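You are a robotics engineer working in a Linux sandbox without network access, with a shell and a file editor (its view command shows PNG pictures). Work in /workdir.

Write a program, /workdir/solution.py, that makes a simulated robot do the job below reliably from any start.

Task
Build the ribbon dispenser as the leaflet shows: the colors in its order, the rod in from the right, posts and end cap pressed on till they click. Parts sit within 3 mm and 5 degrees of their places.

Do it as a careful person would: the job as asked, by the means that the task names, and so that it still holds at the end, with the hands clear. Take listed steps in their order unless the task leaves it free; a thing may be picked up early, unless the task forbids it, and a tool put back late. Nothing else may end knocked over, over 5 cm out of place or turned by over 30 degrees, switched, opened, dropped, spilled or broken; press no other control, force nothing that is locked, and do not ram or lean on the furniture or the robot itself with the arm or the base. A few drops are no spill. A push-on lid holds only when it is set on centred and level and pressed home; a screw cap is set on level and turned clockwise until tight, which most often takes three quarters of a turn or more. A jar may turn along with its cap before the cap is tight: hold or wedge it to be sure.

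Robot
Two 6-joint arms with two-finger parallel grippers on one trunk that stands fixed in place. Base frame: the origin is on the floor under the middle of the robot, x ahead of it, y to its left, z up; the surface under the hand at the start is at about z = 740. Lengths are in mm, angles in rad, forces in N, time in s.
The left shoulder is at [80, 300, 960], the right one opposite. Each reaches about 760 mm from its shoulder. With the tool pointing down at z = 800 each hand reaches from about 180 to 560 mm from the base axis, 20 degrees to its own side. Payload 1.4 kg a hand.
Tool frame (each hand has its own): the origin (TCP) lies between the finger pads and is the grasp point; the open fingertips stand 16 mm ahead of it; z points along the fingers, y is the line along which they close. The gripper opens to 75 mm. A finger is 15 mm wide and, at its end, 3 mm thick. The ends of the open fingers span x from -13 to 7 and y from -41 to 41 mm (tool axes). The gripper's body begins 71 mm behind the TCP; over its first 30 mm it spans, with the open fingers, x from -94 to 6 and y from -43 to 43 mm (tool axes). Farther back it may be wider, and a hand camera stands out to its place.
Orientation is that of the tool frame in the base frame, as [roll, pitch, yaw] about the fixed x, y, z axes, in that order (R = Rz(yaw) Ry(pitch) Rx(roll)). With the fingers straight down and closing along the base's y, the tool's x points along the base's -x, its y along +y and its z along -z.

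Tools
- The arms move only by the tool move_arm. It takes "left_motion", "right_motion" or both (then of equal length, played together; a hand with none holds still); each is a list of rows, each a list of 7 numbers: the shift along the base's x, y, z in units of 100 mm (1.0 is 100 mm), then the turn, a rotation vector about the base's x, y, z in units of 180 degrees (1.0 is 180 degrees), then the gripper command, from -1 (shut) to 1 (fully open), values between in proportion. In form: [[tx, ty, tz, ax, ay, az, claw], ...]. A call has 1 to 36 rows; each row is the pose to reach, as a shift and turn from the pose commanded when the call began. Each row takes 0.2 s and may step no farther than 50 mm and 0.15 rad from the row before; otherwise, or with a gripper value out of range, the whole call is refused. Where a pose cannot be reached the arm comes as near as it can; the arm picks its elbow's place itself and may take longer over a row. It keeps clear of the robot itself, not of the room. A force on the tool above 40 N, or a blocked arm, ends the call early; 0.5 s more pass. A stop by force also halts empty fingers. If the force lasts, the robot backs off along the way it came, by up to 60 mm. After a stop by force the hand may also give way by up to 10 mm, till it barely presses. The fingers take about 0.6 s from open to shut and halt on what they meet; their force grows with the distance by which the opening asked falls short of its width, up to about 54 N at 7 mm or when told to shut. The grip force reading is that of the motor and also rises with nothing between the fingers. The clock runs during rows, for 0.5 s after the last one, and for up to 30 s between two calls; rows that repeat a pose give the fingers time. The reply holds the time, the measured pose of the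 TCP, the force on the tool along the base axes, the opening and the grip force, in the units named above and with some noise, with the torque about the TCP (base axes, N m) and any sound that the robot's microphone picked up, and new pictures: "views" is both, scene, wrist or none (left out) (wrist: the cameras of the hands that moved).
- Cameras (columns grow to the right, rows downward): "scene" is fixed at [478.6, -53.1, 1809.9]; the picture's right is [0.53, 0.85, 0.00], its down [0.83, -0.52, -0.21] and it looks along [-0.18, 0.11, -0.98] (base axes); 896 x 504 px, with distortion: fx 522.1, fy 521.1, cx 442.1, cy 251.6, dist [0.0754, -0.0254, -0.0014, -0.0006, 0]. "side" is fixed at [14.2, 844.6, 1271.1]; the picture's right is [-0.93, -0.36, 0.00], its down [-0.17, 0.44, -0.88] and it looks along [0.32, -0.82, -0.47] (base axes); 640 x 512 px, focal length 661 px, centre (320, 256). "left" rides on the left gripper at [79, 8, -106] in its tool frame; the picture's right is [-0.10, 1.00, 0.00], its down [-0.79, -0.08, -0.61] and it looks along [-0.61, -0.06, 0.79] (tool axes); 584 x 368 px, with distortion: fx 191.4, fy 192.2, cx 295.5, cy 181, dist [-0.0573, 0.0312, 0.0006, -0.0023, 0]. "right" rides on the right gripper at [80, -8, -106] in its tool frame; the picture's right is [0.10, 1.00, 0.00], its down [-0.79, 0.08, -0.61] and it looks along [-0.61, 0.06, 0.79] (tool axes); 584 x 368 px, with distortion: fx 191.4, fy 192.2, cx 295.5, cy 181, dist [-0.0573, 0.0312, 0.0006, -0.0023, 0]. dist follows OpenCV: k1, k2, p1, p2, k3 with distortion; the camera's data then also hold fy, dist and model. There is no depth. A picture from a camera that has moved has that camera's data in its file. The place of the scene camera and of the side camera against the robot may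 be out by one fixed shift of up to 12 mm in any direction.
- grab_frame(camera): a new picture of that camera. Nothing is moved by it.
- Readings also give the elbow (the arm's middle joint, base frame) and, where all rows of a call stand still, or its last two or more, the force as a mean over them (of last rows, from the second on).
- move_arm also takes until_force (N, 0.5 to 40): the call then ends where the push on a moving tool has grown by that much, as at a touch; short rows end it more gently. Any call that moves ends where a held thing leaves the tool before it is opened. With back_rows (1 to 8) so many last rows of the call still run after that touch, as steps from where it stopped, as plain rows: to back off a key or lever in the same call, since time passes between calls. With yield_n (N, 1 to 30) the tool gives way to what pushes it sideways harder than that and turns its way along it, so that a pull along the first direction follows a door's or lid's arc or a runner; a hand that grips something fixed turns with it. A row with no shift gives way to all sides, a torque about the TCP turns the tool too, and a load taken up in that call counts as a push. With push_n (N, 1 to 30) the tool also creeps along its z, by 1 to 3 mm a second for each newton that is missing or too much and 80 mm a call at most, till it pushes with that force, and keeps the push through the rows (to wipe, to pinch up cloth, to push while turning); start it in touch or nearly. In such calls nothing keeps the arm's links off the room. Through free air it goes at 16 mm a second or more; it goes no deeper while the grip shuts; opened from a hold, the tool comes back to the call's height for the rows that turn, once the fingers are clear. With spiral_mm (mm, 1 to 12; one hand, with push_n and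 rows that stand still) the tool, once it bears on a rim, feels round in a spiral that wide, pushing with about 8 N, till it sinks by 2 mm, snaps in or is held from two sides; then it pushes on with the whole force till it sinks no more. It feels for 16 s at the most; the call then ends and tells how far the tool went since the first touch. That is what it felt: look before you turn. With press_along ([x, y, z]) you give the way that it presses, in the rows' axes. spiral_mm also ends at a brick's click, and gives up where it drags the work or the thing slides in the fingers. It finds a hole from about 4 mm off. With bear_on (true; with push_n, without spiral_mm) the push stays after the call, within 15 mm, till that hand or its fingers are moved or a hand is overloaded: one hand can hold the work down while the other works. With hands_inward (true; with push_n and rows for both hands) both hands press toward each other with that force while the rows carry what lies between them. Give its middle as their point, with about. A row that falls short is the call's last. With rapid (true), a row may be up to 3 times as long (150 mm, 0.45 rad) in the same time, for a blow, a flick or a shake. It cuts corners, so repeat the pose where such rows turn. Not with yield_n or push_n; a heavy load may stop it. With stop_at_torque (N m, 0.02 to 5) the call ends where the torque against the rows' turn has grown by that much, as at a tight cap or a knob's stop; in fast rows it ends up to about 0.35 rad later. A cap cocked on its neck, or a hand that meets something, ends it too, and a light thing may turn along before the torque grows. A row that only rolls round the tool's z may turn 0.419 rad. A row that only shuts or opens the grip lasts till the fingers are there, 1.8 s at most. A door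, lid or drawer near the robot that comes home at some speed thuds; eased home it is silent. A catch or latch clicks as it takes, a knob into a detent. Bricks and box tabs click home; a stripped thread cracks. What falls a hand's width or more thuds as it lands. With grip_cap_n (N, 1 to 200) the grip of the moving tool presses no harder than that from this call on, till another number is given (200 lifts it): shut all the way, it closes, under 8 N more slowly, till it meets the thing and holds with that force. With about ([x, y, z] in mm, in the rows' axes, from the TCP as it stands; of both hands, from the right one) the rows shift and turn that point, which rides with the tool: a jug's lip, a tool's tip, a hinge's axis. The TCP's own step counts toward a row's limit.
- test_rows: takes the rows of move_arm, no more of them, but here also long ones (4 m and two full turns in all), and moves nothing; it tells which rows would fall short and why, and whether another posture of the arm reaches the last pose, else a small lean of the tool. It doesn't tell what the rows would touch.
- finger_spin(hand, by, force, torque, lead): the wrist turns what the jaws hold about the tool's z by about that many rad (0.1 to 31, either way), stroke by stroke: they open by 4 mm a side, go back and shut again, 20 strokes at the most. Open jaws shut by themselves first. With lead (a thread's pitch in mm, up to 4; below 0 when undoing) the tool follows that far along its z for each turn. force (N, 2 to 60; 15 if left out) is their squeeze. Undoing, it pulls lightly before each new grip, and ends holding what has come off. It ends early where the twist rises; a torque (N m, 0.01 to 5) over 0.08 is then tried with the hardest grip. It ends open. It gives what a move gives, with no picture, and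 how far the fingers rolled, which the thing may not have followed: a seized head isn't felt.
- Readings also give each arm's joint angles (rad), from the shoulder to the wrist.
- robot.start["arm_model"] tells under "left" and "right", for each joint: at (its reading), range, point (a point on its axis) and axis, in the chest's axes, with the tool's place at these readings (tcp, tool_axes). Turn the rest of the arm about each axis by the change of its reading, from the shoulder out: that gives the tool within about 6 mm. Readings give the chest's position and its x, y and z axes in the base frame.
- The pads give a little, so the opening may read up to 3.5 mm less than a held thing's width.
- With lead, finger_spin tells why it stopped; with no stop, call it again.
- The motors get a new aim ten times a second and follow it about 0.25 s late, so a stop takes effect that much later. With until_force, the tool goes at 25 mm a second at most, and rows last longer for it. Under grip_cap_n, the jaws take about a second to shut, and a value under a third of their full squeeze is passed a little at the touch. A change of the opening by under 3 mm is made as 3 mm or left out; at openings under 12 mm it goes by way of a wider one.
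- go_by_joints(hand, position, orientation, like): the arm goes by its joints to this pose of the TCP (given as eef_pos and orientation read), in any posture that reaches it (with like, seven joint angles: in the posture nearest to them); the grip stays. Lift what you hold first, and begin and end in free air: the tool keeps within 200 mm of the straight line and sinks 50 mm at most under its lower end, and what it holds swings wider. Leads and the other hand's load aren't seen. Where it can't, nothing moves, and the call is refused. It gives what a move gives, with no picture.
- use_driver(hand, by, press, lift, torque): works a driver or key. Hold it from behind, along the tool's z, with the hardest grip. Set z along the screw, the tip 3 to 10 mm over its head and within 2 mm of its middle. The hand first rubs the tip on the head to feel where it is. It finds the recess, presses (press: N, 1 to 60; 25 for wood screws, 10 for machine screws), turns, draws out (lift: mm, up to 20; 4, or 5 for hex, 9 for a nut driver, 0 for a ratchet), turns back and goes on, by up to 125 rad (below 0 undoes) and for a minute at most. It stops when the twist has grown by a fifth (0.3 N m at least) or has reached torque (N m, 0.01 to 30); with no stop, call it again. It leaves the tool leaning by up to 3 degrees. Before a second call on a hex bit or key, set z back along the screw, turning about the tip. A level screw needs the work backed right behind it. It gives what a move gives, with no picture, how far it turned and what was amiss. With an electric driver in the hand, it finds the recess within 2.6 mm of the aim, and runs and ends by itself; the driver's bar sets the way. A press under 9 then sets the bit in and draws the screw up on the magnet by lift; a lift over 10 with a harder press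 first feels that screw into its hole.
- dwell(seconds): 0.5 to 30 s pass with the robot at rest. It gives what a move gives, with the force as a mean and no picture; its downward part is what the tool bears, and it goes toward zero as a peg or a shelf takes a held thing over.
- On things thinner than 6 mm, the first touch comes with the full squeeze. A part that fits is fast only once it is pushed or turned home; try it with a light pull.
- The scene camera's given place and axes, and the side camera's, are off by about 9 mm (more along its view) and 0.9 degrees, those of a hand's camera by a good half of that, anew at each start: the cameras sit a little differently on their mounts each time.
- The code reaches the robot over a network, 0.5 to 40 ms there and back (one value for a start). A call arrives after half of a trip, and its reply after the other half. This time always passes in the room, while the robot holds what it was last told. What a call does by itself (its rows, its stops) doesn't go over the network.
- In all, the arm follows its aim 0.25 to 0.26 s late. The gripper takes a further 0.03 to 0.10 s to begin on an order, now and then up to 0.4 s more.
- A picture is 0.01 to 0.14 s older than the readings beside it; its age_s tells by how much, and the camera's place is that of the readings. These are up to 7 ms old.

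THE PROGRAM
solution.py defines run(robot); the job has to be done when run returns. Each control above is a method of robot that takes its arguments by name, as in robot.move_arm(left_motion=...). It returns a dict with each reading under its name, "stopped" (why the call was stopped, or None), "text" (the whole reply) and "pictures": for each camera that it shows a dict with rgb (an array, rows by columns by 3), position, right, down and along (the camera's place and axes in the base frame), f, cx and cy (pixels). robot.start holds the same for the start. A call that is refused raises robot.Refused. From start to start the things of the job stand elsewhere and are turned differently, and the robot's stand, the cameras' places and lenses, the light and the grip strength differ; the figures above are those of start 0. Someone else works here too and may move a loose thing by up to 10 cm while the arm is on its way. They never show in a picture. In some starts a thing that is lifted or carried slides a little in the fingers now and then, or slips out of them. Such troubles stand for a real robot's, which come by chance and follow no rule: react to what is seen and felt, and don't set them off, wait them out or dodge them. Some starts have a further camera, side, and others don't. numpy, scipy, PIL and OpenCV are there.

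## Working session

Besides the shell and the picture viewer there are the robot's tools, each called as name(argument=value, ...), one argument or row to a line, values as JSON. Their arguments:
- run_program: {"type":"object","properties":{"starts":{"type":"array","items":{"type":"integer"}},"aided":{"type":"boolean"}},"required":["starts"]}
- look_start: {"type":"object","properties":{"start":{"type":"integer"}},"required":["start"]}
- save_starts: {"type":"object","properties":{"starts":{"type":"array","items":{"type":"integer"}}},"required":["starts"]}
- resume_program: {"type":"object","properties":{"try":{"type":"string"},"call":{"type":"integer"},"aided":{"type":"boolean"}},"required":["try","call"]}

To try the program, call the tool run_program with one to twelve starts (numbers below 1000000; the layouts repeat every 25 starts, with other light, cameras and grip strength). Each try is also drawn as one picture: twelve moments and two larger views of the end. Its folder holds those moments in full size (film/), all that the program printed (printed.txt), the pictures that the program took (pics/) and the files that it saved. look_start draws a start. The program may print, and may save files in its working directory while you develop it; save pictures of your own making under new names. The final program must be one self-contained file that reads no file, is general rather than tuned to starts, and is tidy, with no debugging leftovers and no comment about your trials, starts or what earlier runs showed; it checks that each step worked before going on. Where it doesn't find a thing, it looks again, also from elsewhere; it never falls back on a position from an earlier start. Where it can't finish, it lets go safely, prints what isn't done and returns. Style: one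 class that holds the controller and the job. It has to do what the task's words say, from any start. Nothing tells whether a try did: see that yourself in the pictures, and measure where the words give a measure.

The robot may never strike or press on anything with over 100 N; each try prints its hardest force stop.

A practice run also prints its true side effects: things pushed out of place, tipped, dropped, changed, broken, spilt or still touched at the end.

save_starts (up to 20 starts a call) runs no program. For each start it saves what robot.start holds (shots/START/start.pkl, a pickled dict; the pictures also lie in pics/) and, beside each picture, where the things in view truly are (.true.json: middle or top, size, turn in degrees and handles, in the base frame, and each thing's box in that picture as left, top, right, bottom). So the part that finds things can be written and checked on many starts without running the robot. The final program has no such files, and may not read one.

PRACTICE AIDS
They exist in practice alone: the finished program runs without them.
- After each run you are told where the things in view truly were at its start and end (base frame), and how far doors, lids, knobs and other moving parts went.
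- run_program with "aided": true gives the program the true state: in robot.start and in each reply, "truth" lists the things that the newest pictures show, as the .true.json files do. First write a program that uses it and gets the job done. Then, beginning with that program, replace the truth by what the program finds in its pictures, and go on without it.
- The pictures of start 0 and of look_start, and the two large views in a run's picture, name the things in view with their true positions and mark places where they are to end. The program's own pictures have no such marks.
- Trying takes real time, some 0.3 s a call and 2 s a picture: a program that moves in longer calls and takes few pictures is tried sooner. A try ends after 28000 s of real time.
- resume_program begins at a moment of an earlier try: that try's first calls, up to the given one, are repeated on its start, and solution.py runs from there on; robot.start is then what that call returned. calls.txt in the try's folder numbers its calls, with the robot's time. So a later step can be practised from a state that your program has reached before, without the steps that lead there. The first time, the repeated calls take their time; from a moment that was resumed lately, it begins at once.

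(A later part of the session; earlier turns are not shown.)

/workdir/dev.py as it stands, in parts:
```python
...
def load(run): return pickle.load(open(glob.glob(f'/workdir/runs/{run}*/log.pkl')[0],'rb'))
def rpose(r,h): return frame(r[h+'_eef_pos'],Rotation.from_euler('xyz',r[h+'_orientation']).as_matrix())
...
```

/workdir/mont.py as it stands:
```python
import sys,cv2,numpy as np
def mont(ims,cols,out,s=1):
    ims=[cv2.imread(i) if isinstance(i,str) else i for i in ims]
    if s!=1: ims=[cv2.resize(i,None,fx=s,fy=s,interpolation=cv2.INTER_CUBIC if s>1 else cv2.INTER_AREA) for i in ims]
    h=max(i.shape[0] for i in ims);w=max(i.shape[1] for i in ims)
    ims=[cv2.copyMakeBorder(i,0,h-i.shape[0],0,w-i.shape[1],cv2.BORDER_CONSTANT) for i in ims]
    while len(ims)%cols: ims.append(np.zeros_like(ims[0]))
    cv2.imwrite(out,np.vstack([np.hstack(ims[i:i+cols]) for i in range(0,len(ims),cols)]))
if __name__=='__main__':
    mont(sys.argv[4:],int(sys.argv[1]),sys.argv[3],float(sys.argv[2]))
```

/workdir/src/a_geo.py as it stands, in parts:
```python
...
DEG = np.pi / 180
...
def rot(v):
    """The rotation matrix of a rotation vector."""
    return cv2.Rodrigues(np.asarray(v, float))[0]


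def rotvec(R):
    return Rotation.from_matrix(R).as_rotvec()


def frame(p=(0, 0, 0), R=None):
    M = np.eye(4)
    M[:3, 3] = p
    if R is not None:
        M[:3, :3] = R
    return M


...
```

View /workdir/tmp/a.png

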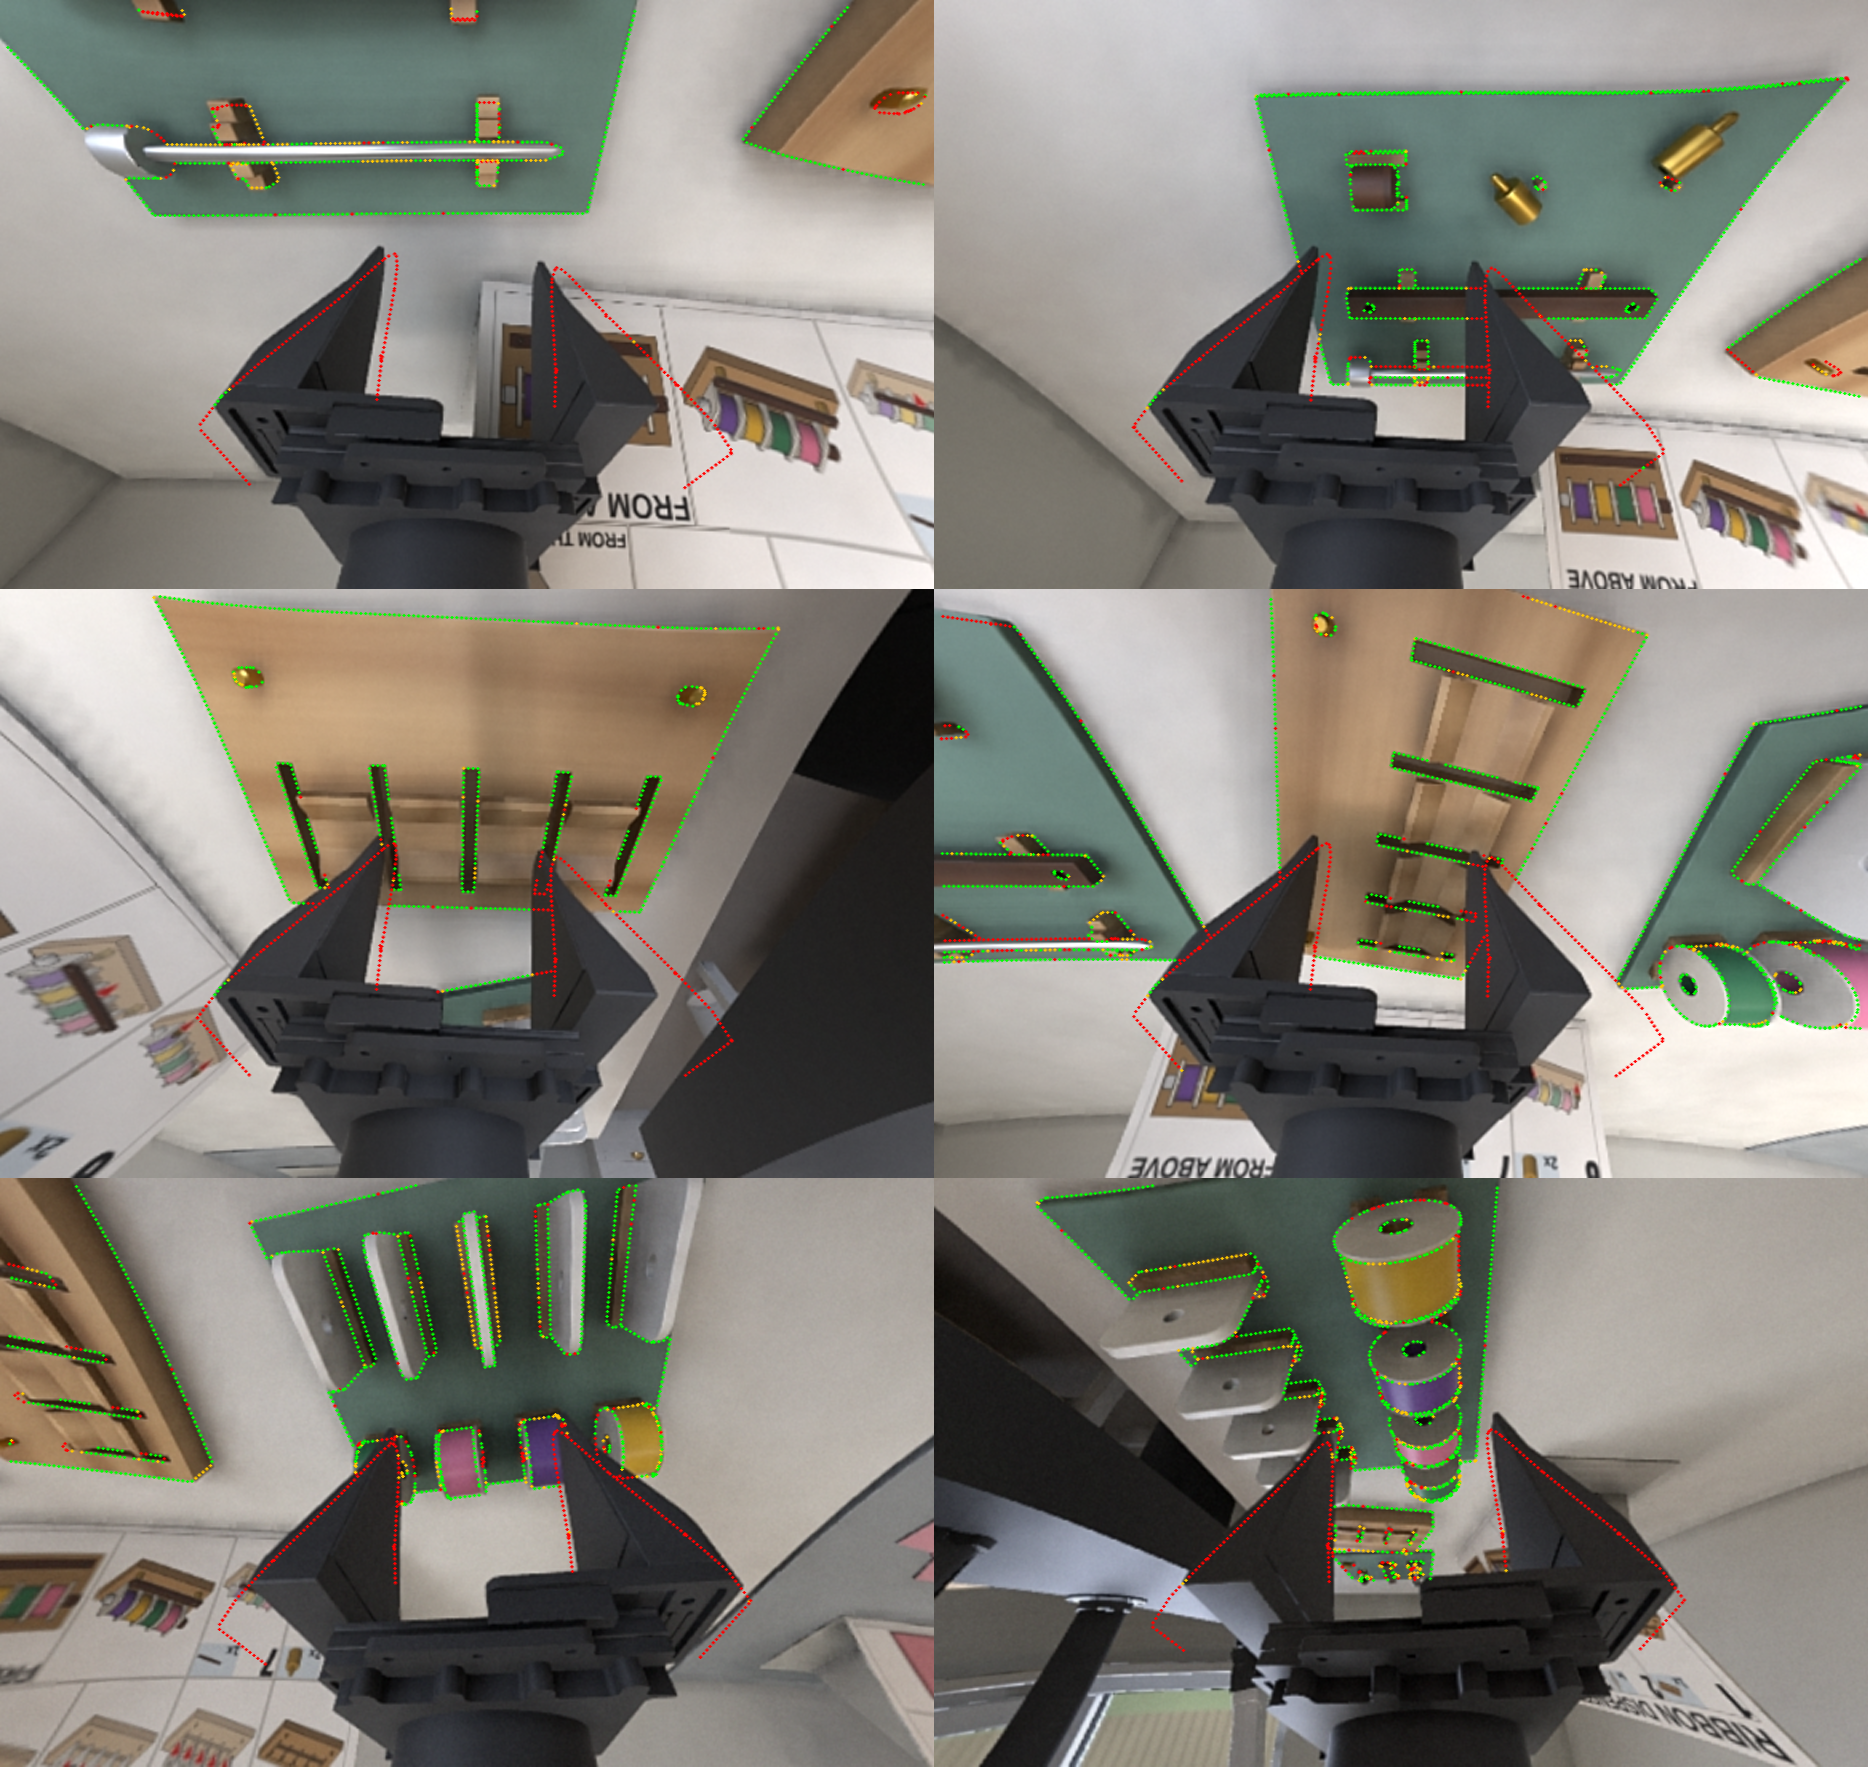

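```bash
cd /workdir; cat > src/b_arm.py <<'E'


# ---------------------------------------------------------------- the arms

UPPER_ARM, FOREARM, WRIST = 264.0, (245.0, 60.0), 74.0
TOOL_FROM_WRIST = np.array([44.0, 0.0, 166.3])
TOOL_AHEAD = np.array([[0, 0, 1.0], [0, 1, 0], [-1, 0, 0]])
TOOL_DOWN = np.diag([-1.0, 1, -1])
JOINT_LOW = np.array([-2.58, -1.535, 0.035, -1.535, -1.535, -2.059])
JOINT_HIGH = np.array([2.58, 2.059, 3.054, 1.535, 1.535, 2.059])


def chain(side, q):
    """The tool's frame, and each joint's point and axis. q is as `joints` gives it; side is 1 (left) or -1."""
    R, p = rot(EZ * q[0]), np.array([60.0, 300.0 * side, 960.0])
    points, axes = [p], [EZ]
    links = ((20, 0, 0), (0, 0, UPPER_ARM), (FOREARM[0], 0, FOREARM[1]), (WRIST, 0, 0), (0, 0, 0))
    for link, axis, angle in zip(links, (EY, EY, EY, EZ, EX), (q[1], q[2] - np.pi / 2, q[3], q[4], q[5])):
        p = p + R @ link
        points.append(p)
        axes.append(R @ axis)
        R = R @ rot(axis * angle)
    R = R @ TOOL_AHEAD
    return frame(p + R @ TOOL_FROM_WRIST, R), np.array(points), np.array(axes)


def joints(side, M):
    """Joint angles for a tool frame (elbow up), and the room left to the nearest limit; below 0 it is out of reach."""
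    w = M[:3, 3] - M[:3, :3] @ TOOL_FROM_WRIST - (60.0, 300.0 * side, 960.0)
    swing = np.arctan2(w[1], w[0])
    R = rot(-EZ * swing) @ M[:3, :3] @ TOOL_AHEAD.T
    pitch, bend, roll = np.arctan2(-R[2, 0], R[0, 0]), np.arcsin(np.clip(R[1, 0], -1, 1)), np.arctan2(-R[1, 2], R[1, 1])
    out, up = np.hypot(w[0], w[1]) - 20 - WRIST * np.cos(pitch), w[2] + WRIST * np.sin(pitch)
    span, fore = np.hypot(out, up), np.hypot(*FOREARM)
    fold = np.arccos(np.clip((span ** 2 - UPPER_ARM ** 2 - fore ** 2) / (2 * UPPER_ARM * fore), -1, 1))
    shoulder = np.arctan2(out, up) - np.arctan2(fore * np.sin(fold), UPPER_ARM + fore * np.cos(fold))
    elbow = fold + np.arctan2(FOREARM[1], FOREARM[0])
    q = np.array([swing, shoulder, elbow, pitch - shoulder - elbow + np.pi / 2, bend, roll])
    stretch = fold - 0.3 if fold > 0 else -0.3 - (span - UPPER_ARM - fore) / 100
    return q, min((q - JOINT_LOW).min(), (JOINT_HIGH - q).min(), stretch)


def hand_axes(yaw, lean=0.0, toward=None):
    """Fingers down with the camera looking toward `yaw`, then leaning by `lean` toward the bearing `toward`."""
    toward = yaw if toward is None else toward
    return rot(lean * np.array([np.sin(toward), -np.cos(toward), 0])) @ rot(EZ * yaw) @ TOOL_DOWN
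E
cat > t2.py <<'E'
from dev import *
L=load(sys.argv[1]);S={'left':1,'right':-1}
for h in S:
    prev=None
    for tag,r in L:
        if 'cmd' in r and h+'_eef_pos' in r:
            q,m=joints(S[h],rpose(r,h));qc,mc=joints(S[h],r['cmd'][h])
            if prev is not None and np.abs(qc-prev).max()>1e-6:
                print(h[0],tag.ljust(4),np.round((q-qc)*1000,1),' dq',np.round((qc-prev)*1000).astype(int),round(m,2))
            prev=qc
    print(q,r.get(h+'_joint angles'),np.abs(chain(S[h],q)[0]-rpose(L[-2][1],h)).max())
E
python3 t2.py 003
```

```text
l l1   [ -4.3 -18.6   0.2   8.2  -2.9   6.1]  dq [  96  237  245 -478    2 -108] 0.67
l l2   [  4.2 -10.4   4.2  -1.1  -2.9   7.6]  dq [ -29  364 -501  137    0  -29] 0.54
l l3   [-6.1  0.1  1.3  1.8 10.3 -6.9]  dq [ 377 -562  718  -57 -335 1965] 0.2
l l4   [  1.  -12.1  13.7  -7.7   9.1   2.5]  dq [ -93  294 -370   42   -8  -99] 0.29
l lg0  [ -4.7   2.8  22.2 -10.6  -5.7   1.9]  dq [  194  -344  -134   411   343 -1197] 0.15
l lg3  [-4.6  9.8 -8.5  0.8 -1.4 -7.7]  dq [  88  -71   70    1    0 1310] 0.14
l lg4  [-7.4 -7.7  9.8 -2.4  0.5  1. ]  dq [   90   216  -230    14     0 -1480] 0.13
[0.74 0.16 1.57 1.41 0.   0.4 ] None 3.410605131648481e-13
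r r1   [  4.2 -12.2   9.4  -8.7  -6.6   9.8]  dq [ -39  663 -526  209   40  -32] 0.68
r r2   [-7.5 12.8 -8.8  1.8 -4.8 -5.9]  dq [  75 -121  335 -214    0   75] 0.88
r r3   [-1.2 -0.4 11.5 -2.9 -7.6  2.4]  dq [-276   -4    7   -2    0 -276] 0.89
r r4   [ -1.2 -13.9  11.9 -10.3  -4.3   0.4]  dq [ 335  510 -893  383    0  335] 0.52
r r5   [ 0.4 13.8 -5.5  3.3 -7.3  6. ]  dq [-277  -42   79  -37    0 -277] 0.54
r r6   [-5.8  8.5  0.  -0.8 -0.9  5.3]  dq [  145  -653  1085  -432     0 -1077] 0.72
r r6b  [ 5.3  0.4  9.5 -5.9  0.3  1.7]  dq [-148   13 -172  159    0 1073] 0.82
r r7   [ 1.7 -1.8 -1.3 -1.5 -0.5 -9. ]  dq [-346   36  105 -140    0 1050] 0.79
r r8   [-11.2   3.4   8.6  -8.2   1.9  -4.6]  dq [ 510  -85 -353  438    0 -887] 0.53
r r9   [ -2.6 -19.   17.6  -9.9   6.9  -6.2]  dq [ 626  731 -946  215    0  626] 0.31
r r10  [-3.9 11.3 -9.6  9.2  6.2 -5.6]  dq [  90 -135  454 -319    0   90] 0.61
r r11  [  3.4 -16.9  10.5  -3.5   5.5   2.8]  dq [-116  264 -498  234    0 -116] 0.39
r r12  [-4.4 15.2  0.1 -1.7  0.9  4.3]  dq [  261   -97   186   -89     0 -1135] 0.48
r r13  [ -1.7 -59.  103.8 -59.1   2.   -2. ]  dq [  55  342 -868  526    0   55] -0.2
r r14  [  3.3  16.4   6.1 -20.2  -3.4  -5.3]  dq [ -916 -1146  1518  -372     0   480] 0.34
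[ 0.1   0.19  1.76  1.19 -0.    0.09] None 1.1368683772161603e-13
```

```bash
cd /workdir; cat > explib.py <<'E'
import pickle,time
np.set_printoptions(precision=2,suppress=True,linewidth=170)
S={'left':1,'right':-1}
class X:
    def __init__(s,robot):
        s.r=robot;s.last=robot.start;s.log=[('start',robot.start)];s.grip={'left':1.,'right':1.}
        s.cmd={h:s.pose(h) for h in('left','right')}
    def pose(s,h,r=None):
        r=r or s.last
        return frame(r[h+'_eef_pos'],Rotation.from_euler('xyz',r[h+'_orientation']).as_matrix())
    def rec(s,tag,r):
        r=dict(r);r['cmd']={h:s.cmd[h].copy() for h in s.cmd}
        s.log.append((tag,r))
        if 'left_eef_pos' in r: s.last=r
        return r
    def go(s,h,M,grip=None,step=30,astep=0.12,hold=0,tag='',quiet=False,**kw):
        C=s.cmd[h];dp=M[:3,3]-C[:3,3];dr=rotvec(M[:3,:3]@C[:3,:3].T)
        n=int(max(1,np.ceil(np.linalg.norm(dp)/step),np.ceil(np.linalg.norm(dr)/astep)))
        if grip is not None:s.grip[h]=grip
        rows=[[*(dp*k/n/100),*(dr*k/n/np.pi),s.grip[h]] for k in list(range(1,n+1))+[n]*hold]
        rows=[[float(x) for x in r] for r in rows]
        kw.setdefault('views','none')
        r=s.r.move_arm(**{h+'_motion':rows},**kw)
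        s.cmd[h]=M.copy()
        r=s.rec(tag,r)
        P=s.pose(h)
        if not quiet: print(tag,h,'t',r['time_s'],'err',P[:3,3]-M[:3,3],np.degrees(rotvec(P[:3,:3]@M[:3,:3].T)),'F',r[h+'_contact_force'],'w',r[h+'_grip_width'],r[h+'_grip_force'],r['stopped'] or '')
        return r
    def gbj(s,h,M,tag='gbj'):
        r=s.r.go_by_joints(hand=h,position=M[:3,3].tolist(),orientation=Rotation.from_matrix(M[:3,:3]).as_euler('xyz').tolist())
        s.cmd[h]=M.copy();return s.rec(tag,r)
    def grab(s,c,tag=''):
        return s.rec(tag,s.r.grab_frame(camera=c))
    def save(s):
        pickle.dump(s.log,open('log.pkl','wb'))
    def truth(s,name):
        return [t for t in (s.r.start['truth']) if name in t['name']]
E
cat > e2.py <<'E'
def run(robot):
    x=X(robot);rng=np.random.default_rng(int(abs(robot.start['left_eef_pos'][0]*10)))
    try:
        home={h:frame([270,300*S[h],950],hand_axes(0)) for h in S}
        for h in S:
            r=x.gbj(h,home[h])
        print(r['text'])
        print(robot.test_rows(right_motion=[[0.1,0,0,0,0,0,1],[5,0,0,0,0,0,1]])['text'])
        base=np.array(x.truth('base')[0]['centre']);bar=np.array(x.truth('bar')[0]['centre']);sp=np.mean([t['centre'] for t in x.truth('divider')+x.truth('ribbon')],0)
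        for h in S:
            M=frame([380,40*S[h],860],hand_axes(0,15*DEG))
            x.gbj(h,M,'f0');q0,m=joints(S[h],M)
            steps=[0.003]*10+[-0.003]*20+[0.003]*14+[0.001]*6+[-0.01,-0.01,-0.01,-0.001,-0.001,-0.001,0.03,-0.03,0.04,-0.04]
            q=q0.copy()
            for k,d in enumerate(steps):
                q=q+d*np.array([1,1,-1,1,1,1])
                x.go(h,chain(S[h],q)[0],tag=f'f{k+1}',quiet=True)
            n=0
            while n<22:
                c=base if rng.random()<.4 else (sp if h=='left' else bar)
                z=rng.uniform(870,900) if c is sp else rng.uniform(830,900)
                yaw=rng.uniform(-100,100)*DEG
                p=np.array([c[0]+30*np.cos(yaw),c[1]+30*np.sin(yaw),z])+rng.normal(0,1,3)*[40,50,0]
                M=frame(p,hand_axes(yaw,rng.uniform(0,35)*DEG,rng.uniform(-110,110)*DEG))
                if joints(S[h],M)[1]<0.12 or p[0]>520 or p[0]<270: continue
                up=frame([*x.cmd[h][:2,3],900],x.cmd[h][:3,:3]);up2=frame([*p[:2],900],M[:3,:3])
                ok=True
                for t in np.linspace(0,1,12):
                    Mi=frame(up[:3,3]*(1-t)+t*up2[:3,3],rot(t*rotvec(M[:3,:3]@up[:3,:3].T))@up[:3,:3])
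                    ok&=joints(S[h],Mi)[1]>0.03
                if not ok or np.linalg.norm(rotvec(M[:3,:3]@up[:3,:3].T))>2.6: continue
                x.go(h,up,tag='u',quiet=True);x.go(h,up2,tag='u',quiet=True,grip=float(rng.choice([1,1,.6,0,-.5,-.8])))
                x.go(h,M,views='wrist',hold=2,tag=f'{h[0]}{n}');n+=1
            x.go(h,frame([*x.cmd[h][:2,3],900],x.cmd[h][:3,:3]),quiet=True)
            x.gbj(h,home[h])
    finally:
        x.save()
E
cat src/a_geo.py src/b_arm.py explib.py e2.py > solution.py
```

```text
(no output)
```

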